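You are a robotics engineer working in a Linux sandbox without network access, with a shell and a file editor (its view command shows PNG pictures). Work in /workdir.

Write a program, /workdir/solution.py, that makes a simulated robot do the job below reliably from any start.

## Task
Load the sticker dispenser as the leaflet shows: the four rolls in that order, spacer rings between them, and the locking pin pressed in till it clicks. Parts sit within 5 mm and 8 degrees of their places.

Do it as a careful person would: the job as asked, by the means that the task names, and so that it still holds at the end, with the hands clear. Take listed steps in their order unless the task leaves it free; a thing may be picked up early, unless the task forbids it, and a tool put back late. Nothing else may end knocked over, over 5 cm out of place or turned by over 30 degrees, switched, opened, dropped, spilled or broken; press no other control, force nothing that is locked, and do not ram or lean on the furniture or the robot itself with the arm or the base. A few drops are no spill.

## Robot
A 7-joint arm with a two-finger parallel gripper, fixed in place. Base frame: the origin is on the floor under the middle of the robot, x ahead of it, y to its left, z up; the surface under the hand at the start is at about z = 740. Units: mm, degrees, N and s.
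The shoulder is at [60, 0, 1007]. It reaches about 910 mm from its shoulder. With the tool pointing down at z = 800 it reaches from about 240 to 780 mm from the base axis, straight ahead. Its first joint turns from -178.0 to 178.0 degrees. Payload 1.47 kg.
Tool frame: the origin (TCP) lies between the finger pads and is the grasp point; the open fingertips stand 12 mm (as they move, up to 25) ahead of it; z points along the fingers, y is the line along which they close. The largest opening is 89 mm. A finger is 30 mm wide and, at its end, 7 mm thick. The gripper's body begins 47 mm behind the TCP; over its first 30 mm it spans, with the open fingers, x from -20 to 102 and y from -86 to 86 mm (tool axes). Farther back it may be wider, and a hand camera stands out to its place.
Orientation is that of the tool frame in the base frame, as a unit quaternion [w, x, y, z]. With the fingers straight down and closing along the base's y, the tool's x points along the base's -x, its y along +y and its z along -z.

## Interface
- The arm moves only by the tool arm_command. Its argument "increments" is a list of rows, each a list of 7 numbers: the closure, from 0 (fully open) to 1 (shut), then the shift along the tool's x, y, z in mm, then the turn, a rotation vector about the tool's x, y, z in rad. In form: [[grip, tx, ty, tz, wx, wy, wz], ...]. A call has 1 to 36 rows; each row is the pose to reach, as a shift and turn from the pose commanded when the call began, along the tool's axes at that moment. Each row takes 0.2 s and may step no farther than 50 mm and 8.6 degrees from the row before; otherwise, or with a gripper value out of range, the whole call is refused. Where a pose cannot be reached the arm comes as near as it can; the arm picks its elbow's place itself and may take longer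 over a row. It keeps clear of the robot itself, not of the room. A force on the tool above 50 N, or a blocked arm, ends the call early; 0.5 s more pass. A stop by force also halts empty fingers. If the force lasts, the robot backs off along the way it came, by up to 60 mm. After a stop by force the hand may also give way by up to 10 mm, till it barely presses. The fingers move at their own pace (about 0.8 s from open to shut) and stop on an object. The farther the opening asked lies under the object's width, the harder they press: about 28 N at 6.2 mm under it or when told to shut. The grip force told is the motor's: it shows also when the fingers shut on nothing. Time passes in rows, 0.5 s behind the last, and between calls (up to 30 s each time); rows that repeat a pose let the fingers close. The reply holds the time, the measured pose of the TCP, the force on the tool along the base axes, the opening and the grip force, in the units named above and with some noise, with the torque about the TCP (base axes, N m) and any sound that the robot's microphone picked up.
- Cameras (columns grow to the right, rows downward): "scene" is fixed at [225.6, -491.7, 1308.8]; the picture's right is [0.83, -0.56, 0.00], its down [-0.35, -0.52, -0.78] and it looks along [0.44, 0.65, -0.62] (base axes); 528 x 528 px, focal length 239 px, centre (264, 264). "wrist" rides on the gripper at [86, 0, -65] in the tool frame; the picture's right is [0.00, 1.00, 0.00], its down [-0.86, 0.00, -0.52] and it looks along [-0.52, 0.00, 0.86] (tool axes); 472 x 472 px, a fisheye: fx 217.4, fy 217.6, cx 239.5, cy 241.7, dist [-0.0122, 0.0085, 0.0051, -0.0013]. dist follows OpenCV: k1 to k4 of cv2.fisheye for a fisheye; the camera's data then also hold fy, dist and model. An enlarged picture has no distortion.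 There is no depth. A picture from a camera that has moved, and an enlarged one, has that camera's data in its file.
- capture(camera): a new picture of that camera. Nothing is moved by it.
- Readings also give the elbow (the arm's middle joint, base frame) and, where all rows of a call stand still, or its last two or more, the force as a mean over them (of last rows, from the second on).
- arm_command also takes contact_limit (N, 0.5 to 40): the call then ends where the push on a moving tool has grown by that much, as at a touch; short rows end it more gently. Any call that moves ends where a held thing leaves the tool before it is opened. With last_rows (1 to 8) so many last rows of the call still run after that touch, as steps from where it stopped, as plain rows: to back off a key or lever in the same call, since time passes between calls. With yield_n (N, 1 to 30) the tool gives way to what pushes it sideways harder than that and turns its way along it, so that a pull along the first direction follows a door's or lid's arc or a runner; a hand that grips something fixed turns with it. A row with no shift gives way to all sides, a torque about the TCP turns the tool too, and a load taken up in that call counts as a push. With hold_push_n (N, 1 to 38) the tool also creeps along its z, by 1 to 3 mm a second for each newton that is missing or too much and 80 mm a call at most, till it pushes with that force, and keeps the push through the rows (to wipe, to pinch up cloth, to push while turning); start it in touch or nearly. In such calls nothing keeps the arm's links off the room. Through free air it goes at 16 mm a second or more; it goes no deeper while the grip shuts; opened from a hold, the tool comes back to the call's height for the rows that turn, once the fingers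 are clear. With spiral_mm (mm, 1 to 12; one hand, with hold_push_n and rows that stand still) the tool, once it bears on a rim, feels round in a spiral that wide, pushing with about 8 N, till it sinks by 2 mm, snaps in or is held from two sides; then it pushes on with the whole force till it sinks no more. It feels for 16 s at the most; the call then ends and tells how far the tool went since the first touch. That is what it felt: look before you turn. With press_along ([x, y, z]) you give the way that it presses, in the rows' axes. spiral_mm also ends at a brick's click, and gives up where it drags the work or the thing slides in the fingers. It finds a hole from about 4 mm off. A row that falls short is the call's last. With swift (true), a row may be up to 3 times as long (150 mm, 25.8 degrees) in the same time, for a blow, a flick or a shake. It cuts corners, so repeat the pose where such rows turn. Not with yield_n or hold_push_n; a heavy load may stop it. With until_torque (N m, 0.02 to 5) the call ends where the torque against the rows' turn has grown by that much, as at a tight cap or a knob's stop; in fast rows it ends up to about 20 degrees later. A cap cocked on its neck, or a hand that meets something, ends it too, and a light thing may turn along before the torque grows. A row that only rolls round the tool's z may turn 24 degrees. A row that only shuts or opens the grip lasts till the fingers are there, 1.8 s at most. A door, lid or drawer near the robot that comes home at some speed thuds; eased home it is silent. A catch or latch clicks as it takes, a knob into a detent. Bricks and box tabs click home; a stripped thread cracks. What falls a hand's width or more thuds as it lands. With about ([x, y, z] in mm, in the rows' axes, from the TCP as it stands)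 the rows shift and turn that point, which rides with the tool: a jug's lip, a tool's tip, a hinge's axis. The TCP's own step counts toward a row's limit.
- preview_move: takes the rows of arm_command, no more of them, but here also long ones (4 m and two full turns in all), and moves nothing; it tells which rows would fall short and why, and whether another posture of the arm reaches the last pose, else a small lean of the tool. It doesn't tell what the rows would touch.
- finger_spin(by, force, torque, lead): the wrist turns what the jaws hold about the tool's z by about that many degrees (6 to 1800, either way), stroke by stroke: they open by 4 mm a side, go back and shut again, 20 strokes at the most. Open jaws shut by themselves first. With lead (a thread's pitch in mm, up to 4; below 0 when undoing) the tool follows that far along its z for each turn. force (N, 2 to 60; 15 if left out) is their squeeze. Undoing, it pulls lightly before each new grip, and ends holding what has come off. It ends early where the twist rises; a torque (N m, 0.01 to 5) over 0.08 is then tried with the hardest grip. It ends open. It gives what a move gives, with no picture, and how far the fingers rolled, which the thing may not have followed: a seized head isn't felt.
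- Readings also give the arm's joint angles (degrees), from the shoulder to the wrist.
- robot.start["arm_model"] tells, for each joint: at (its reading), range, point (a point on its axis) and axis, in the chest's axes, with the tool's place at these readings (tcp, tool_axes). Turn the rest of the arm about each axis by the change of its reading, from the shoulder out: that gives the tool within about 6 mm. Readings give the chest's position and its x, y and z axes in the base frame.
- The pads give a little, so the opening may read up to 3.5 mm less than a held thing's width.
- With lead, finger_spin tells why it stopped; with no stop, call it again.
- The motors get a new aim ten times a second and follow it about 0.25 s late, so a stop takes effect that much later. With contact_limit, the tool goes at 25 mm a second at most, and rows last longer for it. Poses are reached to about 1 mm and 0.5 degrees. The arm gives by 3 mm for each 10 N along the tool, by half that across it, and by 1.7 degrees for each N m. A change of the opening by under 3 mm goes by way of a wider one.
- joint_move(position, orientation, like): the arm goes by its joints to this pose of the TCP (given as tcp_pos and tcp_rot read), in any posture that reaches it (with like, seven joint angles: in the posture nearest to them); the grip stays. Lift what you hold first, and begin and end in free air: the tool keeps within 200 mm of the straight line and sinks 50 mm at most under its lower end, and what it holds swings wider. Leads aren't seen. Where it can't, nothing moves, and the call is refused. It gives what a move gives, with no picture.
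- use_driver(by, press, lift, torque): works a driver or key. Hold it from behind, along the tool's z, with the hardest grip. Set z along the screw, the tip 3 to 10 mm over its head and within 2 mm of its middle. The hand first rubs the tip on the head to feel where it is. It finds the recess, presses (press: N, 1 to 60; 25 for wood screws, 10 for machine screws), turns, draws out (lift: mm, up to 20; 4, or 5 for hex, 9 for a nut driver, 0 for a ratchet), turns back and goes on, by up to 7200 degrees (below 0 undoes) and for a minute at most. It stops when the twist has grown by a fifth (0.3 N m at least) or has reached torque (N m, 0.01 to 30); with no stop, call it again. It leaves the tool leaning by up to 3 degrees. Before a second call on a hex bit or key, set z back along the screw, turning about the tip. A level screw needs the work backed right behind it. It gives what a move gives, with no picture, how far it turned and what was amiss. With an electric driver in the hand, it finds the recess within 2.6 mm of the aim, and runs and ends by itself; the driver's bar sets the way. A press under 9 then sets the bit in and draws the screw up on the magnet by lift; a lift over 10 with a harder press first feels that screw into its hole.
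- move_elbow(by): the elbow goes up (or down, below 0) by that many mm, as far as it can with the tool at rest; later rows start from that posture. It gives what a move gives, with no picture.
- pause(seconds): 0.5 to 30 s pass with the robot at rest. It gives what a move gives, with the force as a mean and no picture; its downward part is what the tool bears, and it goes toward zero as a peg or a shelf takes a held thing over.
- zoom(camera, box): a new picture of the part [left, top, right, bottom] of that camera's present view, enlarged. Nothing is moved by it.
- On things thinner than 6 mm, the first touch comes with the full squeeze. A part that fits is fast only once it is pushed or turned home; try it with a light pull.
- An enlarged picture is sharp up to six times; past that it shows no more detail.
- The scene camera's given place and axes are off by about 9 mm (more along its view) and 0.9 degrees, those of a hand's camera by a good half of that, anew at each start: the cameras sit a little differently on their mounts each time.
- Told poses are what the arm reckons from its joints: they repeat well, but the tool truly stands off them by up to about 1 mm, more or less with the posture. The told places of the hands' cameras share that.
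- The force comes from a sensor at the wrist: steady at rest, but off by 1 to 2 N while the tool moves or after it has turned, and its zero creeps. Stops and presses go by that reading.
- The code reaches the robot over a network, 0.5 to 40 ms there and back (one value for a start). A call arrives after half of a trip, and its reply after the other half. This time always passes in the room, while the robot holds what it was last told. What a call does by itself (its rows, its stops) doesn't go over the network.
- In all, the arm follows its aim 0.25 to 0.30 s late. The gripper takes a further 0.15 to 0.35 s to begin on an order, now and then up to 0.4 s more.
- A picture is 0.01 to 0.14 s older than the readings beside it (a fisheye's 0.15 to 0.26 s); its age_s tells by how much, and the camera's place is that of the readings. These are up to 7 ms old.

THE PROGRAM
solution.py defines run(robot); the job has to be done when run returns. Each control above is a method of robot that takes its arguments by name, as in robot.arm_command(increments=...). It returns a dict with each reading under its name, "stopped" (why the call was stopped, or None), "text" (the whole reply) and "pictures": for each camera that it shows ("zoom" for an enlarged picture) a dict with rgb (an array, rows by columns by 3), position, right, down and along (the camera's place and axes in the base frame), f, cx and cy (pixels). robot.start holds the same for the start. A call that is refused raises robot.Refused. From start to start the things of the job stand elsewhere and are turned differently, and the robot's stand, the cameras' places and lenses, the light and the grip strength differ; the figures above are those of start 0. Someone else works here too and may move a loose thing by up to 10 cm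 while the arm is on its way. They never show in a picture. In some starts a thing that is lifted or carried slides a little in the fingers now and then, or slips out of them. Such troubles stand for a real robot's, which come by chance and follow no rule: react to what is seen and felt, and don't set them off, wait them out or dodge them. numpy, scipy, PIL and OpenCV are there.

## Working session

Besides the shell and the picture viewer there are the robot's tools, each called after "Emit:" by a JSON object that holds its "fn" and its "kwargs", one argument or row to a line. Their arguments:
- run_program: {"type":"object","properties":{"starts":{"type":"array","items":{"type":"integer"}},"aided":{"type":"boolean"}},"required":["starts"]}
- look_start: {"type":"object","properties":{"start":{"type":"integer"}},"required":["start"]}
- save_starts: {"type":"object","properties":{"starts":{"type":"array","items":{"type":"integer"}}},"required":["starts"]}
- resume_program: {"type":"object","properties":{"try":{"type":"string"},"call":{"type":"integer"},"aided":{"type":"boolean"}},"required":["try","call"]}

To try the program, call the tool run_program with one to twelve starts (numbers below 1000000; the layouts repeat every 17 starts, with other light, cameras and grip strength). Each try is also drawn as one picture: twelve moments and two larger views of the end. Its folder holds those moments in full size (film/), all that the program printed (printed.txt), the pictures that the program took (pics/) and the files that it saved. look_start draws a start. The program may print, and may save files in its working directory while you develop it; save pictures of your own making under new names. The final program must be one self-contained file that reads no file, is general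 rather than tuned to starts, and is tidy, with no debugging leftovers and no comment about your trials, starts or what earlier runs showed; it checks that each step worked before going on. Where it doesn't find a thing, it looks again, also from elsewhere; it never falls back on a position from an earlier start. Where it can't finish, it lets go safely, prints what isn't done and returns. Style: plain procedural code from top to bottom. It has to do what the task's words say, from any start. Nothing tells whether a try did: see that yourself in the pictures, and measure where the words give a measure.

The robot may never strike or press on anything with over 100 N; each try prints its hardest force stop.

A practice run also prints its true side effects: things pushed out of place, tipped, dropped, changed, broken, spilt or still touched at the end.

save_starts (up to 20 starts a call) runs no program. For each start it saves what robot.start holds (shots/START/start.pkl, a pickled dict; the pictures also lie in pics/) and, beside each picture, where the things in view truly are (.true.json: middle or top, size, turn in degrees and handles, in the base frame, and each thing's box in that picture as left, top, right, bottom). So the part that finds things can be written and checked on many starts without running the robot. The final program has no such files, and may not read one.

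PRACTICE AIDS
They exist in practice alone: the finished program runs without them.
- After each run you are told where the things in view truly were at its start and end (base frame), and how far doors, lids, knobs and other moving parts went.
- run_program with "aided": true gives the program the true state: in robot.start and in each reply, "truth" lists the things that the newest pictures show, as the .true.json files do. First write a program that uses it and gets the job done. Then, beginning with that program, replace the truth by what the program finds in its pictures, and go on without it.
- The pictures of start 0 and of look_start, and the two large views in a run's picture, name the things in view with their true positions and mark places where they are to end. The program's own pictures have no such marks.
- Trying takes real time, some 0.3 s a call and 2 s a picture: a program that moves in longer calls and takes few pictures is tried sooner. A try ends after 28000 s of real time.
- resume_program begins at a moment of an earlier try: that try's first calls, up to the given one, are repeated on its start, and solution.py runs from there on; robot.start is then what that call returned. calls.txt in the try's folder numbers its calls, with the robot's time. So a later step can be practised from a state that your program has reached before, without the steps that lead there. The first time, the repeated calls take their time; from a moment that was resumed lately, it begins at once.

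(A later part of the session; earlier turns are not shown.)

```bash
cd /workdir && sed -n 1,110p runs/031_start148/mylog.txt | cut -c1-220
```

```text
[1] joint_move  0 [412.4, 295.6, 1060.1] F [1.6, 2.9, 5.2] w 88.90 J [40, -20, 0, 130, 0, 49, 0]  
[2] arm_command rest<travel<survey<get_bearings 4 [412.3, 295.7, 1060.0] F [1.8, 3.1, 5.0] w 88.90 J [40, -20, 0, 130, 0, 49, 0]  
[3] capture survey<get_bearings
[4] arm_command rest<travel<survey<get_bearings 12 [512.7, 79.7, 1059.4] F [1.3, 3.0, 4.9] w 88.90 J [23, -21, -12, 130, -6, 49, 4]  
[5] capture survey<get_bearings
[6] arm_command rest<travel<survey<get_bearings 12 [492.3, -157.5, 1060.0] F [1.6, 2.4, 4.6] w 88.90 J [6, -22, -23, 129, -12, 50, 9]  
[7] capture survey<get_bearings
[8] arm_command rest<travel<survey<get_bearings 12 [355.2, -352.2, 1060.1] F [1.5, 1.8, 4.0] w 88.90 J [-10, -25, -34, 129, -21, 52, 16]  
[9] move_elbow survey<get_bearings 0 [355.1, -352.2, 1060.2] F [1.2, 2.0, 4.0] w 88.90 J [-22, -22, -24, 129, -14, 50, 11]  
[10] arm_command rest<travel<survey<get_bearings 3 [355.2, -352.1, 1060.5] F [1.2, 2.2, 4.0] w 88.90 J [-22, -22, -24, 129, -14, 50, 11]  
[11] capture survey<get_bearings
[12] arm_command rest<travel<survey<get_bearings 12 [139.4, -452.9, 1060.0] F [1.5, 1.5, 2.7] w 88.90 J [-39, -25, -35, 129, -21, 52, 16]  
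[13] move_elbow survey<get_bearings 0 [139.6, -452.8, 1060.1] F [1.4, 1.8, 3.1] w 88.90 J [-53, -22, -24, 129, -13, 50, 10]  
[14] arm_command rest<travel<survey<get_bearings 3 [139.7, -452.7, 1060.1] F [1.2, 1.7, 3.1] w 88.90 J [-53, -22, -24, 129, -13, 50, 10]  
[15] capture survey<get_bearings
[15] leaflet 0.71 [ 655.33 -559.95  738.8 ]
[15] dispenser 0.6645398 [ 582.78 -375.87  737.63]
[16] arm_command rest<travel<look_from<look_at 23 [621.0, -338.2, 935.0] F [0.7, 1.6, 3.8] w 88.90 J [-29, 40, -3, 66, 2, 74, -108]  
[17] zoom calibrate<get_bearings
[18] arm_command rest<travel<look_from<look_at 18 [634.4, -413.2, 919.6] F [1.2, 1.9, 4.4] w 88.90 J [-23, 43, -21, 68, 17, 59, -8]  
[19] zoom calibrate<get_bearings
[20] arm_command rest<travel<look_from<look_at 8 [521.9, -331.9, 942.3] F [1.7, 2.8, 4.4] w 88.90 J [-9, 7, -27, 122, 7, 28, -5]  
[21] zoom calibrate<get_bearings
[22] arm_command rest<travel<look_from<look_at 13 [591.2, -356.8, 941.9] F [0.6, 1.2, 1.9] w 88.90 J [2, 38, -40, 81, 0, 63, 78]  
[23] move_elbow look_from<look_at<calibrate<get_bearings 0 [591.2, -356.7, 942.0] F [0.8, 1.0, 1.8] w 88.90 J [-2, 36, -34, 81, -5, 63, 81]  
[24] arm_command rest<travel<look_from<look_at 3 [591.2, -356.7, 942.0] F [0.8, 0.8, 1.8] w 88.90 J [-2, 36, -34, 81, -4, 63, 81]  
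[25] zoom calibrate<get_bearings
[26] arm_command rest<travel<look_from<look_at 9 [559.0, -423.3, 936.2] F [0.4, 0.5, 0.8] w 88.90 J [-22, 43, -31, 65, 21, 77, 97]  
[27] move_elbow look_from<look_at<calibrate<get_bearings 0 [559.1, -423.4, 936.2] F [0.1, 0.6, 0.7] w 88.90 J [-27, 42, -22, 65, 15, 76, 100]  
[28] arm_command rest<travel<look_from<look_at 3 [559.0, -423.4, 936.2] F [0.2, 0.7, 0.7] w 88.90 J [-27, 42, -22, 65, 15, 76, 100]  
[29] zoom calibrate<get_bearings
[29] calibrated [0.86 0.85 0.63 0.8  0.71] [ 6.22  0.09 -1.99] [ 581.9  -381.07  740.74] -8.13
[30] arm_command rest<travel<look_from<read_leaflet 17 [462.4, -552.2, 926.7] F [1.6, 2.5, 3.9] w 88.90 J [-48, 25, -6, 107, 7, 12, -4]  
[31] capture read_leaflet<get_bearings
[32] zoom read_leaflet<get_bearings
[32] order ('blue', 'red', 'yellow', 'green') 1.00
[32] yellow [ 287.67 -655.8   770.28] [0.79 0.61 0.04]
[32] red [ 451.04 -575.88  772.11] [0.89 0.45 0.04]
[32] green [ 396.58 -602.06  771.53] [0.88 0.47 0.03]
[32] blue [ 343.21 -627.36  771.7 ] [ 0.92  0.4  -0.02]
[32] ring 1 [ 692.01 -178.79  775.59] [0.13 0.99 0.02]
[32] ring 2 [ 700.32 -124.56  775.64] [0.12 0.99 0.  ]
[32] ring 3 [708.49 -70.5  775.08] [ 0.16  0.99 -0.  ]
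[33] arm_command rest<travel<look_from<look_at_disc 12 [352.3, -583.3, 920.2] F [1.1, 2.0, 4.0] w 88.90 J [-66, 39, 4, 69, -3, 72, -65]  
[34] zoom look_at_disc<find_disc<load_disc
[35] arm_command rest<travel<look_from<look_at_disc 23 [311.6, -611.5, 920.3] F [0.2, 0.8, 1.7] w 88.90 J [-55, 44, -21, 64, 15, 75, 60]  
[36] zoom look_at_disc<find_disc<load_disc
[36] look blue 0.7615485 0.80 [ 341.37 -625.61  774.86] [ 0.9   0.44 -0.02]
[36] core 1 0.39 0.5432328
[36] core -1 0.42 0.03404261
[36] grip blue 0 [1. 0. 0.] [-4.6  0.   2. ] 54.00 {'opening': np.float64(71.0), 'backward': True} 14 1.25 [array([ 0.,  0., 55.])]
[37] arm_command rest<travel<close_on<pick_up 27 [346.8, -622.8, 899.9] F [1.1, 1.9, 4.6] w 88.90 J [-68, 50, 5, 54, -5, 76, -88]  
[38] arm_command set_opening<close_on<pick_up<load_disc 1 [346.8, -622.8, 899.8] F [1.2, 2.1, 4.5] w 70.90 J [-68, 50, 5, 54, -5, 76, -88]  
[39] arm_command rest<move<close_on<pick_up 5 [346.3, -623.2, 836.4] F [1.3, 1.9, 4.7] w 70.90 J [-69, 53, 7, 60, -8, 68, -87]  
[40] zoom glance_at<close_on<pick_up<load_disc
[40] refit blue 0.787037 [ 0.28 -0.79  0.46] 2.04
[41] arm_command rest<move<close_on<pick_up 3 [346.6, -623.6, 830.7] F [1.6, 1.7, 4.4] w 70.90 J [-69, 53, 7, 60, -8, 67, -87]  
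[42] arm_command <genexpr><feel<close_on<pick_up 11 [345.8, -624.3, 776.7] F [-0.3, 0.0, 0.3] w 70.90 J [-69, 57, 7, 62, -8, 61, -87]  
[43] arm_command set_opening<close_on<pick_up<load_disc 1 [345.6, -623.8, 776.5] F [-0.8, 0.1, 0.4] w 56.20 J [-69, 57, 7, 62, -8, 61, -87]  
[44] arm_command <genexpr><feel<<genexpr><pick_up 11 [345.8, -625.0, 788.0] F [0.0, -0.8, -2.3] w 56.20 J [-69, 56, 7, 62, -8, 62, -87]  stopped in row 4: the force on the tool changed by as much as was asked; the comman
[45] arm_command <genexpr><feel<<genexpr><pick_up 9 [345.9, -624.4, 830.8] F [0.2, 0.0, 0.0] w 50.00 J [-69, 53, 7, 60, -7, 67, -88]  
[45] carry 13 20 160 0.00
[46] arm_command rest<travel<thread_disc<load_disc 22 [346.4, -624.9, 831.5] F [-0.1, -0.1, 0.5] w 0.00 J [-69, 53, 7, 60, -7, 67, -88]  stopped in row 1: the held thing left the tool; the commanded pose is now the measu
[46] PRINT Trying again: the part 'blue' has slipped out of the fingers
[47] arm_command set_opening<recover<regroup<load_disc 1 [346.0, -624.7, 829.6] F [0.3, 0.1, 0.2] w 24.80 J [-69, 53, 7, 60, -7, 67, -88]  
[48] arm_command recover<regroup<load_disc 5 [345.9, -624.4, 897.6] F [-0.1, 0.3, -0.5] w 24.80 J [-68, 51, 7, 53, -7, 76, -88]  
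[49] arm_command set_opening<recover<regroup<load_disc 1 [346.4, -624.9, 898.6] F [0.1, 0.1, 0.0] w 88.90 J [-68, 51, 7, 53, -7, 76, -88]  
[50] arm_command rest<travel<survey<find_disc 18 [139.9, -454.2, 1058.5] F [-0.1, -0.2, -1.5] w 88.90 J [-76, -20, -3, 129, -1, 49, 1]  
[51] capture survey<find_disc<load_disc
[52] arm_command rest<travel<survey<find_disc 12 [356.0, -352.6, 1059.3] F [-0.4, 0.7, -0.5] w 88.90 J [-58, -20, 7, 129, 4, 49, -3]  
[53] capture survey<find_disc<load_disc
[54] arm_command rest<travel<survey<find_disc 12 [492.1, -157.5, 1059.0] F [0.2, 1.1, 0.4] w 88.90 J [-43, -22, 20, 130, 11, 49, -8]  
[55] capture survey<find_disc<load_disc
[56] arm_command rest<travel<survey<find_disc 12 [512.3, 79.4, 1058.8] F [0.4, 0.6, 1.0] w 88.90 J [-28, -25, 33, 129, 20, 51, -15]  
[57] move_elbow survey<find_disc<load_disc 0 [512.5, 79.3, 1058.8] F [0.3, 1.6, 0.8] w 88.90 J [-16, -22, 22, 130, 13, 49, -10]  
[58] arm_command rest<travel<survey<find_disc 3 [512.5, 79.3, 1059.1] F [0.2, 1.7, 0.9] w 88.90 J [-16, -22, 22, 130, 13, 49, -10]  
[59] capture survey<find_disc<load_disc
[60] arm_command rest<travel<survey<find_disc 12 [411.8, 295.4, 1059.8] F [0.4, 1.2, 0.9] w 88.90 J [2, -24, 33, 129, 19, 51, -14]  
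[61] move_elbow survey<find_disc<load_disc 0 [412.1, 295.7, 1059.6] F [0.1, 1.2, 0.8] w 88.90 J [16, -22, 21, 129, 12, 50, -9]  
[62] arm_command rest<travel<survey<find_disc 3 [412.1, 295.7, 1059.9] F [0.2, 1.0, 0.4] w 88.90 J [16, -22, 21, 129, 12, 50, -9]  
[63] capture survey<find_disc<load_disc
[63] yellow [ 288.57 -652.13  777.84] [0.87 0.48 0.05]
[63] red [ 449.94 -576.55  773.21] [0.89 0.46 0.04]
[63] green [ 395.91 -603.42  773.54] [0.89 0.45 0.03]
[63] blue [ 340.36 -628.64  773.87] [0.89 0.45 0.04]
[63] ring 1 [ 691.32 -180.42  776.24] [0.16 0.99 0.02]
[63] ring 2 [ 699.62 -126.42  775.93] [0.17 0.99 0.  ]
[63] ring 3 [708.33 -72.34 774.72] [ 0.17  0.99 -0.01]
[63] cradle 0.6805369 [ 350.31 -620.    740.87] 25.60
[63] tray 0.53254235 [ 698.23 -125.08  740.01] -98.34
[64] arm_command rest<travel<look_from<look_at_disc 36 [430.1, -509.2, 934.1] F [0.0, 0.2, 0.4] w 88.90 J [-42, 32, -16, 80, 10, 68, -66]  
[65] arm_command rest<travel<look_from<look_at_disc 6 [348.7, -579.0, 921.6] F [0.0, 0.6, 0.3] w 88.90 J [-52, 39, -18, 71, 12, 72, -72]  
[66] zoom look_at_disc<find_disc<load_disc
[67] arm_command rest<travel<look_from<look_at_disc 23 [312.6, -618.0, 922.2] F [-1.0, -0.8, -3.0] w 88.90 J [-47, 49, -38, 60, 29, 79, 54]  
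[68] move_elbow look_from<look_at_disc<find_disc<load_disc 0 [312.8, -618.0, 921.6] F [-1.4, -0.9, -2.8] w 88.90 J [-61, 44, -12, 61, 9, 75, 63]  
[69] arm_command rest<travel<look_from<look_at_disc 3 [311.6, -618.3, 921.7] F [-1.2, -1.2, -3.0] w 88.90 J [-61, 44, -12, 61, 9, 75, 62]  
[70] zoom look_at_disc<find_disc<load_disc
[70] look blue 0.7112633 0.76 [ 340.64 -626.59  774.37] [0.89 0.46 0.  ]
[70] core 1 0.41 0.5661222
[70] core -1 0.40 0.034125194
[70] grip blue 1 [1. 0. 0.] [-4.6  0.   6. ] 54.00 {'opening': np.float64(71.0), 'backward': True} 14 0.22 [array([ 0.,  0., 55.])]
[71] arm_command rest<travel<close_on<pick_up 27 [345.2, -624.4, 899.2] F [0.0, 0.5, 0.1] w 88.90 J [-73, 52, 16, 52, -12, 78, -88]  
[72] arm_command set_opening<close_on<pick_up<load_disc 1 [345.2, -624.4, 899.2] F [0.1, 0.2, 0.2] w 70.90 J [-73, 52, 16, 52, -12, 78, -88]  
[73] arm_command rest<move<close_on<pick_up 4 [344.0, -625.1, 839.5] F [-0.4, 0.2, 0.2] w 70.90 J [-74, 53, 15, 59, -13, 69, -87]  
[74] zoom glance_at<close_on<pick_up<load_disc
[74] refit blue 0.83838385 [ 1.08 -0.39  0.19] 1.76
[75] arm_command rest<move<close_on<pick_up 3 [345.0, -625.2, 834.3] F [0.2, 0.4, 0.3] w 70.90 J [-74, 54, 15, 60, -13, 68, -87]  
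[76] arm_command <genexpr><feel<close_on<pick_up 11 [345.1, -625.1, 780.4] F [0.0, -0.1, -0.2] w 70.90 J [-74, 58, 14, 62, -13, 62, -87]  
[77] arm_command set_opening<close_on<pick_up<load_disc 1 [345.1, -625.3, 780.2] F [-0.2, -0.2, 0.0] w 53.60 J [-74, 58, 14, 62, -13, 62, -87]  
[78] arm_command <genexpr><feel<<genexpr><pick_up 11 [344.9, -625.8, 835.4] F [-0.1, -0.4, -0.5] w 53.60 J [-74, 54, 14, 59, -12, 68, -87]  
```

```bash
cd /workdir && grep -n "pin" runs/031_start148/mylog.txt | grep -v "zoom\|look_at<" | cut -c1-240 | head -70
```

```text
390:[260] arm_command rest<travel<survey<find_pin 24 [140.1, -452.4, 1061.0] F [-0.1, -0.2, -1.0] w 88.90 J [-64, -21, -14, 129, -8, 49, 6]  
391:[261] capture survey<find_pin<load_pin
392:[262] arm_command rest<travel<survey<find_pin 12 [356.2, -352.2, 1060.6] F [0.0, 0.6, -0.3] w 88.90 J [-46, -20, -3, 129, -2, 49, 1]  
393:[263] capture survey<find_pin<load_pin
394:[264] arm_command rest<travel<survey<find_pin 12 [492.8, -156.7, 1060.2] F [0.3, 1.5, 0.6] w 88.90 J [-30, -20, 8, 130, 4, 49, -3]  
395:[265] capture survey<find_pin<load_pin
396:[266] arm_command rest<travel<survey<find_pin 12 [513.1, 80.0, 1060.8] F [0.5, 1.3, 0.8] w 88.90 J [-14, -22, 21, 129, 11, 50, -9]  
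397:[267] capture survey<find_pin<load_pin
398:[268] arm_command rest<travel<survey<find_pin 12 [412.3, 295.6, 1060.3] F [0.3, 1.8, 0.9] w 88.90 J [2, -24, 33, 129, 19, 51, -14]  
399:[269] move_elbow survey<find_pin<load_pin 0 [412.1, 295.8, 1060.7] F [-0.8, 2.4, 1.2] w 88.90 J [14, -22, 22, 129, 12, 50, -9]  
400:[270] arm_command rest<travel<survey<find_pin 3 [412.4, 295.4, 1060.6] F [0.1, 1.5, 0.6] w 88.90 J [15, -22, 22, 129, 12, 50, -9]  
401:[271] capture survey<find_pin<load_pin
412:[278] look pin 0.5964691 [ 210.95 -805.86  750.08] [-0.15 -0.98 -0.13]
413:[278] grip pin 13 [0.74 0.   0.67] [-3.  0. 21.] 17.40 {'opening': np.float64(34.4), 'backward': True} 14 34.36 [array([ 0.,  0., 55.])]
415:[280] arm_command set_opening<close_on<pick_up<load_pin 1 [219.6, -763.2, 899.2] F [0.1, 0.2, -2.2] w 33.80 J [-62, 49, -21, 72, 1, 30, 26]  
418:[282] refit pin 0.86493987 [-0.26 -0.7   0.3 ] 0.95
423:[286] PRINT Trying again: something is in the fingers' way to the part 'pin'
424:[287] arm_command recover<regroup<load_pin 4 [218.4, -762.9, 818.8] F [0.2, -0.4, 0.1] w 33.80 J [-62, 56, -21, 74, 2, 22, 27]  
425:[288] arm_command recover<regroup<load_pin 6 [217.9, -763.0, 900.3] F [0.7, -0.2, -0.4] w 33.80 J [-61, 49, -22, 72, 2, 30, 25]  
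426:[289] arm_command set_opening<recover<regroup<load_pin 1 [218.1, -762.9, 900.0] F [0.1, 0.0, 0.0] w 88.90 J [-61, 49, -22, 72, 2, 30, 25]  
436:[297] look pin 0.6367364 [ 210.73 -805.71  750.31] [-0.15 -0.98 -0.14]
437:[297] grip pin 28 [0.62 0.   0.79] [-7.  0. 20.] 17.40 {'opening': np.float64(34.4), 'backward': True} 14 44.46 [array([ 0.,  0., 55.])]
439:[299] arm_command set_opening<close_on<pick_up<load_pin 1 [213.7, -754.8, 899.8] F [0.3, 0.4, 0.1] w 34.60 J [-61, 44, -22, 88, -6, 8, 37]  
442:[301] refit pin 0.85075223 [ 0.63 -1.54  0.45] 0.95
447:[305] PRINT Trying again: something is in the fingers' way to the part 'pin'
448:[306] arm_command recover<regroup<load_pin 4 [213.2, -754.8, 812.6] F [0.0, 0.3, 0.1] w 34.60 J [-60, 54, -23, 87, -4, 0, 38]  
449:[307] arm_command recover<regroup<load_pin 6 [213.9, -754.9, 899.3] F [0.2, 0.3, -0.1] w 34.60 J [-60, 44, -22, 88, -4, 8, 35]  
450:[308] arm_command set_opening<recover<regroup<load_pin 1 [213.8, -754.9, 899.8] F [0.0, 0.3, 0.2] w 88.90 J [-60, 44, -22, 88, -4, 8, 35]  
454:[311] arm_command rest<travel<survey<find_pin 22 [139.6, -452.7, 1060.4] F [0.0, 0.1, 1.6] w 88.90 J [-76, -20, -4, 129, -2, 49, 1]  
455:[312] capture survey<find_pin<load_pin
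456:[313] arm_command rest<travel<survey<find_pin 12 [355.4, -352.7, 1060.7] F [0.2, 1.0, 2.5] w 88.90 J [-60, -20, 9, 129, 5, 49, -3]  
457:[314] capture survey<find_pin<load_pin
458:[315] arm_command rest<travel<survey<find_pin 12 [492.0, -157.2, 1060.6] F [0.5, 1.4, 3.3] w 88.90 J [-42, -22, 19, 129, 10, 50, -8]  
459:[316] capture survey<find_pin<load_pin
460:[317] arm_command rest<travel<survey<find_pin 12 [512.7, 79.9, 1059.6] F [0.9, 1.5, 3.3] w 88.90 J [-27, -24, 32, 129, 18, 51, -14]  
461:[318] move_elbow survey<find_pin<load_pin 0 [512.8, 79.6, 1059.7] F [0.6, 1.8, 3.5] w 88.90 J [-15, -22, 22, 129, 12, 50, -9]  
462:[319] arm_command rest<travel<survey<find_pin 3 [512.8, 79.6, 1059.9] F [0.9, 1.6, 3.4] w 88.90 J [-15, -22, 22, 129, 12, 50, -9]  
463:[320] capture survey<find_pin<load_pin
464:[321] arm_command rest<travel<survey<find_pin 12 [412.8, 295.3, 1059.2] F [0.9, 1.6, 3.5] w 88.90 J [3, -24, 32, 129, 18, 51, -14]  
465:[322] move_elbow survey<find_pin<load_pin 0 [412.9, 295.2, 1059.7] F [0.6, 1.9, 3.2] w 88.90 J [20, -21, 18, 129, 10, 49, -7]  
466:[323] arm_command rest<travel<survey<find_pin 3 [412.9, 295.2, 1059.6] F [0.5, 1.9, 3.1] w 88.90 J [20, -21, 18, 129, 10, 49, -7]  
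467:[324] capture survey<find_pin<load_pin
482:[335] look pin 0.6188106 [ 210.76 -806.15  749.66] [-0.15 -0.98 -0.13]
483:[335] grip pin 55 [0.82 0.   0.57] [ 1.37  0.   25.16] 17.40 {'opening': np.float64(34.4), 'backward': True} 0 28.33 [array([ 0.,  0., 55.])]
484:[335] grip pin 55 [0.82 0.   0.57] [ 1.37  0.   25.16] 17.40 {'opening': np.float64(34.4), 'backward': True} 2 28.33 [array([ 0.,  0., 55.])]
486:[337] arm_command set_opening<close_on<pick_up<load_pin 1 [209.1, -764.9, 900.1] F [0.0, 0.4, 0.6] w 33.80 J [-75, 49, -5, 67, -1, 36, 25]  
489:[339] refit pin 0.90349835 [ 0.54 -0.2   0.18] 1.44
494:[343] PRINT Trying again: something is in the fingers' way to the part 'pin'
495:[344] arm_command recover<regroup<load_pin 4 [209.3, -764.6, 823.5] F [0.3, 0.0, 0.1] w 33.80 J [-74, 55, -6, 70, 0, 28, 25]  
496:[345] arm_command recover<regroup<load_pin 6 [208.9, -764.6, 899.3] F [0.4, 0.0, 0.3] w 33.80 J [-74, 49, -7, 68, 1, 36, 24]  
497:[346] arm_command set_opening<recover<regroup<load_pin 1 [208.7, -764.9, 899.8] F [0.4, 0.2, 0.4] w 88.90 J [-74, 49, -7, 67, 1, 36, 24]  
505:[352] look pin 0.6165543 [ 210.95 -806.11  749.58] [-0.15 -0.98 -0.14]
506:[352] grip pin 255 [0.74 0.42 0.52] [-6.  0. 20.] 22.70 {'opening': np.float64(39.700694986985184), 'backward': True} 0 27.56 [array([ 0.,  0., 55.])]
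508:[354] arm_command set_opening<close_on<pick_up<load_pin 1 [198.9, -776.9, 899.5] F [0.4, 0.9, 1.0] w 39.20 J [-83, 52, 4, 60, 5, 40, -10]  
511:[356] refit pin 0.9113733 [0.07 0.04 0.44] 1.51
516:[360] PRINT Trying again: something is in the fingers' way to the part 'pin'
517:[361] arm_command recover<regroup<load_pin 4 [198.4, -776.4, 822.6] F [0.0, -0.3, -0.6] w 39.20 J [-83, 58, 4, 63, 6, 32, -12]  
518:[362] arm_command recover<regroup<load_pin 6 [199.1, -776.6, 899.3] F [0.1, -0.3, -0.6] w 39.20 J [-83, 52, 3, 60, 6, 41, -10]  
519:[363] arm_command set_opening<recover<regroup<load_pin 1 [199.0, -777.3, 899.7] F [0.0, -0.6, -0.5] w 88.90 J [-83, 52, 3, 60, 6, 41, -10]  
523:[366] arm_command rest<travel<survey<find_pin 22 [139.6, -453.3, 1060.1] F [0.4, -0.9, -0.5] w 88.90 J [-77, -20, -3, 129, -1, 49, 1]  
524:[367] capture survey<find_pin<load_pin
525:[368] arm_command rest<travel<survey<find_pin 12 [355.3, -352.8, 1059.5] F [-0.1, -0.4, 0.6] w 88.90 J [-61, -20, 10, 129, 6, 49, -4]  
526:[369] capture survey<find_pin<load_pin
527:[370] arm_command rest<travel<survey<find_pin 12 [492.2, -157.6, 1059.4] F [0.3, 0.3, 1.0] w 88.90 J [-45, -22, 22, 130, 12, 49, -9]  
528:[371] capture survey<find_pin<load_pin
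529:[372] arm_command rest<travel<survey<find_pin 12 [512.7, 80.0, 1059.6] F [0.5, 0.2, 1.5] w 88.90 J [-28, -25, 33, 129, 19, 51, -14]  
530:[373] move_elbow survey<find_pin<load_pin 0 [513.0, 79.7, 1059.1] F [0.0, 0.6, 1.6] w 88.90 J [-15, -22, 22, 130, 12, 49, -9]  
531:[374] arm_command rest<travel<survey<find_pin 3 [512.9, 79.9, 1059.4] F [0.4, 0.8, 1.1] w 88.90 J [-15, -22, 22, 130, 12, 49, -9]  
532:[375] capture survey<find_pin<load_pin
533:[376] arm_command rest<travel<survey<find_pin 12 [411.6, 295.1, 1060.2] F [-0.1, 0.2, 1.6] w 88.90 J [3, -24, 32, 129, 18, 51, -14]  
```

View /workdir/runs/031_start148/film.png

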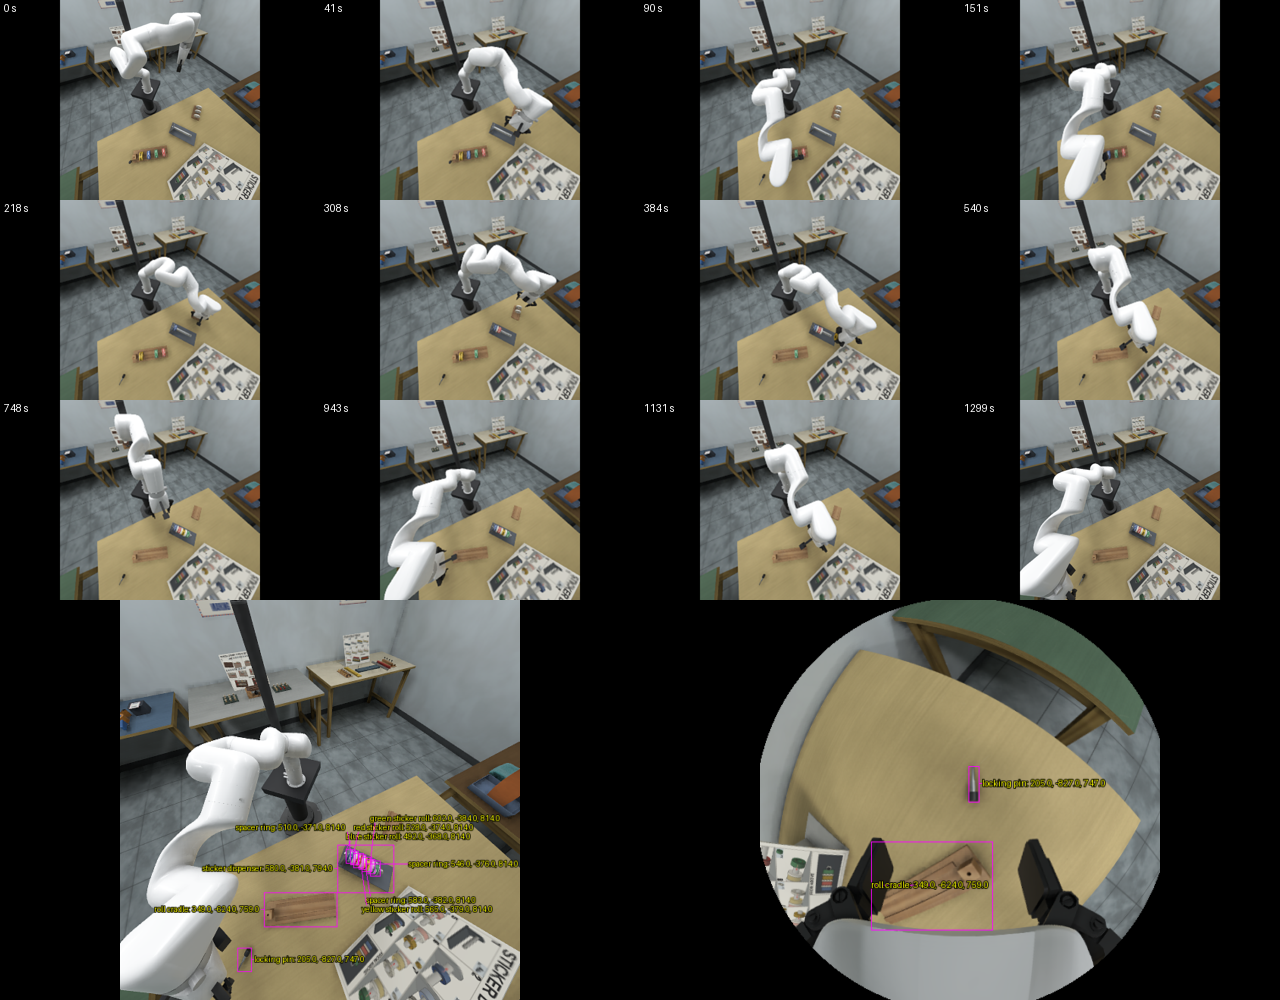

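```bash
cd /workdir && grep -n "close_on" runs/031_start148/mylog.txt | awk -F: '$1>410' | grep -v "zoom\|set_opening<close_on<pick_up<load_pin\|travel" | cut -c1-240 | head -60; grep "grip pin" runs/031_start148/mylog.txt | cut -c1-200
```

```text
416:[281] arm_command rest<move<close_on<pick_up 5 [218.4, -763.2, 818.2] F [-0.2, -0.2, -2.2] w 33.80 J [-62, 56, -21, 73, 2, 22, 27]  
419:[283] arm_command rest<move<close_on<pick_up 3 [218.4, -766.6, 813.9] F [-0.3, 0.1, -2.2] w 33.80 J [-62, 58, -21, 72, 2, 22, 27]  
420:[284] arm_command <genexpr><feel<close_on<pick_up 11 [214.0, -793.0, 774.4] F [-0.3, -0.5, 0.8] w 33.80 J [-66, 68, -19, 58, 3, 24, 27]  stopped in row 11: the force on the tool changed by as much as was asked; the commanded po
421:[285] arm_command <genexpr><feel<close_on<pick_up 2 [213.5, -793.5, 774.4] F [-0.3, 0.1, 0.9] w 33.80 J [-66, 68, -19, 58, 3, 24, 27]  stopped in row 2: the force on the tool changed by as much as was asked; the commanded pos
422:[286] arm_command set_opening<give_up_grip<close_on<pick_up 1 [213.5, -792.5, 774.4] F [0.2, -0.2, 1.4] w 33.80 J [-66, 68, -19, 59, 3, 24, 27]  
440:[300] arm_command rest<move<close_on<pick_up 5 [213.9, -754.6, 812.3] F [0.5, -0.1, -0.2] w 34.60 J [-60, 54, -23, 86, -4, 0, 39]  
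443:[302] arm_command rest<move<close_on<pick_up 3 [214.3, -758.7, 808.3] F [0.5, 0.0, -0.1] w 34.60 J [-61, 56, -22, 85, -4, 0, 39]  
444:[303] arm_command <genexpr><feel<close_on<pick_up 11 [211.6, -792.1, 775.2] F [-1.0, 0.7, 2.1] w 34.60 J [-65, 66, -20, 71, -4, 4, 38]  stopped in row 11: the force on the tool changed by as much as was asked; the commanded po
445:[304] arm_command <genexpr><feel<close_on<pick_up 2 [211.8, -792.2, 775.2] F [0.1, 0.4, 2.3] w 34.60 J [-65, 66, -20, 71, -4, 4, 38]  stopped in row 2: the force on the tool changed by as much as was asked; the commanded pos
446:[305] arm_command set_opening<give_up_grip<close_on<pick_up 1 [211.8, -792.2, 775.2] F [-0.1, 0.0, 2.8] w 34.60 J [-65, 66, -20, 71, -4, 4, 38]  
487:[338] arm_command rest<move<close_on<pick_up 5 [209.1, -764.3, 824.1] F [0.0, 0.6, 0.8] w 33.80 J [-75, 55, -6, 70, 0, 28, 25]  
490:[340] arm_command rest<move<close_on<pick_up 3 [210.2, -767.4, 818.9] F [0.0, 0.3, 0.7] w 33.80 J [-75, 56, -6, 68, 0, 28, 25]  
491:[341] arm_command <genexpr><feel<close_on<pick_up 11 [210.9, -790.7, 776.7] F [-0.4, 0.0, 0.2] w 33.80 J [-76, 67, -6, 55, 0, 30, 25]  stopped in row 11: the force on the tool changed by as much as was asked; the commanded po
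492:[342] arm_command <genexpr><feel<close_on<pick_up 2 [211.3, -791.4, 776.6] F [0.4, -0.3, 0.8] w 33.80 J [-76, 67, -6, 54, 0, 30, 25]  stopped in row 2: the force on the tool changed by as much as was asked; the commanded pos
493:[343] arm_command set_opening<give_up_grip<close_on<pick_up 1 [211.0, -790.9, 776.6] F [0.3, -0.6, 2.2] w 33.80 J [-76, 67, -6, 55, 0, 30, 25]  
509:[355] arm_command rest<move<close_on<pick_up 5 [198.7, -776.9, 823.0] F [0.9, 0.8, 1.2] w 39.20 J [-83, 58, 4, 63, 5, 32, -11]  
512:[357] arm_command rest<move<close_on<pick_up 3 [199.7, -779.5, 817.5] F [1.0, 0.6, 1.2] w 39.20 J [-83, 59, 4, 62, 5, 32, -11]  
513:[358] arm_command <genexpr><feel<close_on<pick_up 11 [208.1, -801.1, 774.9] F [-0.3, 0.8, 0.4] w 39.20 J [-82, 72, 4, 45, 5, 36, -11]  stopped in row 11: the force on the tool changed by as much as was asked; the commanded po
514:[359] arm_command <genexpr><feel<close_on<pick_up 2 [208.3, -801.6, 774.9] F [-0.2, -0.7, 0.5] w 39.20 J [-82, 72, 3, 45, 5, 36, -10]  stopped in row 2: the force on the tool changed by as much as was asked; the commanded pos
515:[360] arm_command set_opening<give_up_grip<close_on<pick_up 1 [208.1, -801.0, 774.9] F [0.5, -1.3, 1.4] w 39.20 J [-82, 72, 4, 46, 5, 36, -11]  
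554:[392] arm_command rest<move<close_on<pick_up 5 [220.0, -760.2, 823.3] F [-0.7, -2.7, -0.9] w 34.60 J [-88, 59, 22, 63, -47, 42, -132]  
557:[394] arm_command rest<move<close_on<pick_up 3 [220.9, -762.7, 818.0] F [-0.6, -2.4, -1.4] w 34.60 J [-88, 60, 22, 61, -47, 42, -132]  
558:[395] arm_command <genexpr><feel<close_on<pick_up 11 [216.3, -784.6, 774.8] F [0.4, -0.1, 1.0] w 34.60 J [-86, 70, 21, 50, -46, 42, -136]  stopped in row 11: the force on the tool changed by as much as was asked; the commanded po
559:[396] arm_command <genexpr><feel<close_on<pick_up 2 [215.4, -786.4, 774.7] F [0.3, 0.2, 0.1] w 34.60 J [-86, 71, 21, 49, -46, 42, -136]  stopped in row 2: the force on the tool changed by as much as was asked; the commanded pos
560:[397] arm_command set_opening<give_up_grip<close_on<pick_up 1 [215.4, -786.4, 774.7] F [0.2, 0.2, 0.1] w 34.60 J [-86, 71, 21, 49, -46, 42, -136]  
607:[434] arm_command rest<move<close_on<pick_up 5 [217.0, -766.7, 818.4] F [0.3, 1.7, -0.8] w 34.60 J [-69, 55, -12, 73, -13, 21, 37]  
610:[436] arm_command rest<move<close_on<pick_up 3 [217.2, -769.9, 813.8] F [0.6, 1.4, -0.6] w 34.60 J [-69, 57, -12, 71, -13, 21, 37]  
611:[437] arm_command <genexpr><feel<close_on<pick_up 11 [212.0, -798.1, 774.2] F [-0.7, 0.1, 0.9] w 34.60 J [-72, 68, -11, 57, -11, 24, 35]  stopped in row 11: the force on the tool changed by as much as was asked; the commanded po
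612:[438] arm_command <genexpr><feel<close_on<pick_up 2 [212.5, -798.8, 774.2] F [0.3, -0.7, 0.7] w 34.60 J [-72, 68, -11, 56, -11, 24, 35]  stopped in row 2: the force on the tool changed by as much as was asked; the commanded pos
613:[439] arm_command set_opening<give_up_grip<close_on<pick_up 1 [212.3, -798.2, 774.2] F [0.3, -0.8, 1.9] w 34.60 J [-72, 68, -11, 57, -11, 24, 35]  
630:[451] arm_command rest<move<close_on<pick_up 5 [209.4, -765.5, 824.8] F [-0.3, 0.6, 0.2] w 34.60 J [-76, 55, -4, 68, -1, 30, 25]  
633:[453] arm_command rest<move<close_on<pick_up 3 [208.8, -768.5, 819.5] F [0.4, 0.3, 0.5] w 34.60 J [-76, 56, -4, 67, -1, 30, 25]  
634:[454] arm_command <genexpr><feel<close_on<pick_up 11 [210.7, -791.6, 776.4] F [-0.6, 0.5, 0.8] w 34.60 J [-76, 68, -4, 53, -1, 32, 25]  stopped in row 11: the force on the tool changed by as much as was asked; the commanded po
635:[455] arm_command <genexpr><feel<close_on<pick_up 2 [210.7, -791.4, 776.4] F [-0.2, 0.0, 1.2] w 34.60 J [-76, 68, -4, 53, -1, 32, 25]  stopped in row 2: the force on the tool changed by as much as was asked; the commanded pos
636:[456] arm_command set_opening<give_up_grip<close_on<pick_up 1 [210.8, -791.6, 776.4] F [0.5, -0.8, 2.0] w 34.60 J [-76, 68, -4, 53, -1, 32, 25]  
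674:[487] arm_command rest<move<close_on<pick_up 5 [213.8, -754.4, 811.6] F [0.5, -0.4, -0.5] w 24.10 J [-60, 55, -24, 86, -8, 0, 42]  
677:[489] arm_command rest<move<close_on<pick_up 3 [214.3, -758.7, 807.3] F [0.2, -0.4, -0.8] w 24.10 J [-60, 56, -23, 85, -7, 0, 42]  
678:[490] arm_command <genexpr><feel<close_on<pick_up 11 [211.8, -793.8, 775.0] F [-0.6, -1.0, 1.9] w 24.10 J [-65, 66, -21, 70, -6, 4, 41]  stopped in row 11: the force on the tool changed by as much as was asked; the commanded po
679:[491] arm_command <genexpr><feel<close_on<pick_up 2 [211.8, -793.4, 775.1] F [-0.6, 0.7, 3.0] w 24.10 J [-65, 66, -21, 70, -6, 4, 41]  stopped in row 2: the force on the tool changed by as much as was asked; the commanded pos
680:[492] arm_command set_opening<give_up_grip<close_on<pick_up 1 [211.7, -793.1, 775.1] F [-0.3, -0.8, 3.1] w 24.10 J [-65, 66, -21, 71, -6, 3, 41]  
697:[504] arm_command rest<move<close_on<pick_up 5 [198.8, -776.3, 822.9] F [0.0, 1.0, 1.9] w 39.60 J [-81, 58, 0, 63, 11, 33, -14]  
700:[506] arm_command rest<move<close_on<pick_up 3 [199.8, -779.2, 818.2] F [0.2, 1.0, 1.8] w 39.60 J [-81, 59, 0, 61, 11, 33, -14]  
701:[507] arm_command <genexpr><feel<close_on<pick_up 11 [207.6, -800.4, 774.9] F [0.4, 0.0, 0.5] w 39.60 J [-80, 72, 0, 45, 10, 36, -13]  stopped in row 11: the force on the tool changed by as much as was asked; the commanded po
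702:[508] arm_command <genexpr><feel<close_on<pick_up 2 [208.9, -802.4, 774.8] F [0.2, -0.7, 1.4] w 39.60 J [-80, 73, 0, 43, 10, 37, -12]  stopped in row 2: the force on the tool changed by as much as was asked; the commanded pos
703:[509] arm_command set_opening<give_up_grip<close_on<pick_up 1 [208.7, -801.2, 774.9] F [0.1, -1.0, 1.7] w 39.60 J [-80, 72, 0, 44, 10, 37, -13]  
746:[542] arm_command rest<move<close_on<pick_up 5 [218.1, -763.0, 818.3] F [-0.5, -0.4, -1.5] w 34.60 J [-69, 55, -12, 74, -14, 22, 38]  
749:[544] arm_command rest<move<close_on<pick_up 3 [217.4, -766.6, 813.2] F [-0.5, -0.5, -1.4] w 34.60 J [-69, 56, -11, 72, -14, 22, 38]  
750:[545] arm_command <genexpr><feel<close_on<pick_up 11 [212.4, -793.0, 774.2] F [-0.1, -0.2, 0.5] w 34.60 J [-72, 67, -10, 59, -13, 24, 36]  stopped in row 11: the force on the tool changed by as much as was asked; the commanded po
751:[546] arm_command <genexpr><feel<close_on<pick_up 2 [213.3, -795.1, 774.1] F [-0.5, 0.5, 2.0] w 34.60 J [-72, 67, -10, 58, -12, 24, 35]  stopped in row 2: the force on the tool changed by as much as was asked; the commanded pos
752:[547] arm_command set_opening<give_up_grip<close_on<pick_up 1 [213.0, -794.5, 774.2] F [-0.2, -1.3, 2.4] w 34.60 J [-72, 67, -10, 58, -12, 24, 36]  
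788:[576] arm_command rest<move<close_on<pick_up 5 [220.7, -755.3, 811.1] F [-0.2, -0.1, -0.1] w 33.80 J [-59, 55, -26, 84, -20, 5, 51]  
791:[578] arm_command rest<move<close_on<pick_up 3 [220.2, -759.9, 807.3] F [-0.1, 0.2, -0.3] w 33.80 J [-59, 57, -25, 82, -20, 5, 51]  
792:[579] arm_command <genexpr><feel<close_on<pick_up 11 [214.0, -792.9, 773.6] F [-0.8, -0.2, 0.9] w 33.80 J [-65, 66, -22, 68, -18, 8, 49]  stopped in row 11: the force on the tool changed by as much as was asked; the commanded po
793:[580] arm_command <genexpr><feel<close_on<pick_up 2 [214.5, -794.4, 773.6] F [-0.9, 0.6, 2.2] w 33.80 J [-65, 67, -22, 67, -18, 8, 48]  stopped in row 2: the force on the tool changed by as much as was asked; the commanded pos
794:[581] arm_command set_opening<give_up_grip<close_on<pick_up 1 [214.3, -793.9, 773.3] F [-0.1, -1.3, 2.4] w 33.80 J [-65, 67, -22, 68, -18, 8, 48]  
811:[593] arm_command rest<move<close_on<pick_up 5 [207.1, -764.4, 824.5] F [0.2, 0.6, 0.7] w 24.50 J [-75, 54, -5, 71, 3, 27, 23]  
814:[595] arm_command rest<move<close_on<pick_up 3 [208.0, -767.3, 819.2] F [0.3, 0.4, 0.6] w 24.50 J [-75, 56, -5, 69, 3, 27, 23]  
815:[596] arm_command <genexpr><feel<close_on<pick_up 11 [210.0, -790.0, 776.8] F [-0.7, 0.2, 1.1] w 24.50 J [-76, 66, -5, 56, 3, 29, 23]  stopped in row 11: the force on the tool changed by as much as was asked; the commanded po
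816:[597] arm_command <genexpr><feel<close_on<pick_up 2 [210.6, -790.9, 776.8] F [0.1, -0.7, 0.5] w 24.50 J [-76, 67, -5, 56, 3, 29, 23]  stopped in row 2: the force on the tool changed by as much as was asked; the commanded pos
817:[598] arm_command set_opening<give_up_grip<close_on<pick_up 1 [210.6, -790.9, 776.8] F [0.1, -0.6, 0.2] w 24.50 J [-76, 67, -5, 56, 3, 29, 23]  
[278] grip pin 13 [0.74 0.   0.67] [-3.  0. 21.] 17.40 {'opening': np.float64(34.4), 'backward': True} 14 34.36 [array([ 0.,  0., 55.])]
[297] grip pin 28 [0.62 0.   0.79] [-7.  0. 20.] 17.40 {'opening': np.float64(34.4), 'backward': True} 14 44.46 [array([ 0.,  0., 55.])]
[335] grip pin 55 [0.82 0.   0.57] [ 1.37  0.   25.16] 17.40 {'opening': np.float64(34.4), 'backward': True} 0 28.33 [array([ 0.,  0., 55.])]
[335] grip pin 55 [0.82 0.   0.57] [ 1.37  0.   25.16] 17.40 {'opening': np.float64(34.4), 'backward': True} 2 28.33 [array([ 0.,  0., 55.])]
[352] grip pin 255 [0.74 0.42 0.52] [-6.  0. 20.] 22.70 {'opening': np.float64(39.700694986985184), 'backward': True} 0 27.56 [array([ 0.,  0., 55.])]
[388] grip pin 78 [-0.82  0.    0.57] [-7.37  0.   26.16] 17.40 {'opening': np.float64(34.4), 'backward': True} 0 28.09 [array([ 0.,  0., 55.])]
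[431] grip pin 12 [0.74 0.   0.67] [-7.  0. 20.] 17.40 {'opening': np.float64(34.4), 'backward': True} 14 34.75 [array([ 0.,  0., 55.])]
[448] grip pin 55 [0.82 0.   0.57] [ 1.37  0.   25.16] 17.40 {'opening': np.float64(34.4), 'backward': True} 0 27.44 [array([ 0.,  0., 55.])]
[448] grip pin 55 [0.82 0.   0.57] [ 1.37  0.   25.16] 17.40 {'opening': np.float64(34.4), 'backward': True} 2 27.44 [array([ 0.,  0., 55.])]
[484] grip pin 28 [0.62 0.   0.79] [-7.  0. 20.] 17.40 {'opening': np.float64(24.4), 'backward': True} 14 44.85 [array([ 0.,  0., 55.])]
[501] grip pin 255 [0.74 0.42 0.52] [-6.  0. 20.] 22.70 {'opening': np.float64(39.700694986985184), 'backward': True} 0 27.58 [array([ 0.,  0., 55.])]
[501] grip pin 255 [0.74 0.42 0.52] [-6.  0. 20.] 22.70 {'opening': np.float64(39.700694986985184), 'backward': True} 2 27.58 [array([ 0.,  0., 55.])]
[539] grip pin 13 [0.74 0.   0.67] [-3.  0. 21.] 17.40 {'opening': np.float64(34.4), 'backward': True} 14 34.66 [array([ 0.,  0., 55.])]
[573] grip pin 28 [0.62 0.   0.79] [-7.  0. 20.] 17.40 {'opening': np.float64(34.4), 'backward': True} 14 44.77 [array([ 0.,  0., 55.])]
[590] grip pin 255 [0.74 0.42 0.52] [-6.  0. 20.] 22.70 {'opening': np.float64(39.700694986985184), 'backward': True} 0 26.91 [array([ 0.,  0., 55.])]
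[590] grip pin 55 [0.82 0.   0.57] [ 1.37  0.   25.16] 17.40 {'opening': np.float64(24.4), 'backward': True} 2 28.69 [array([ 0.,  0., 55.])]
```

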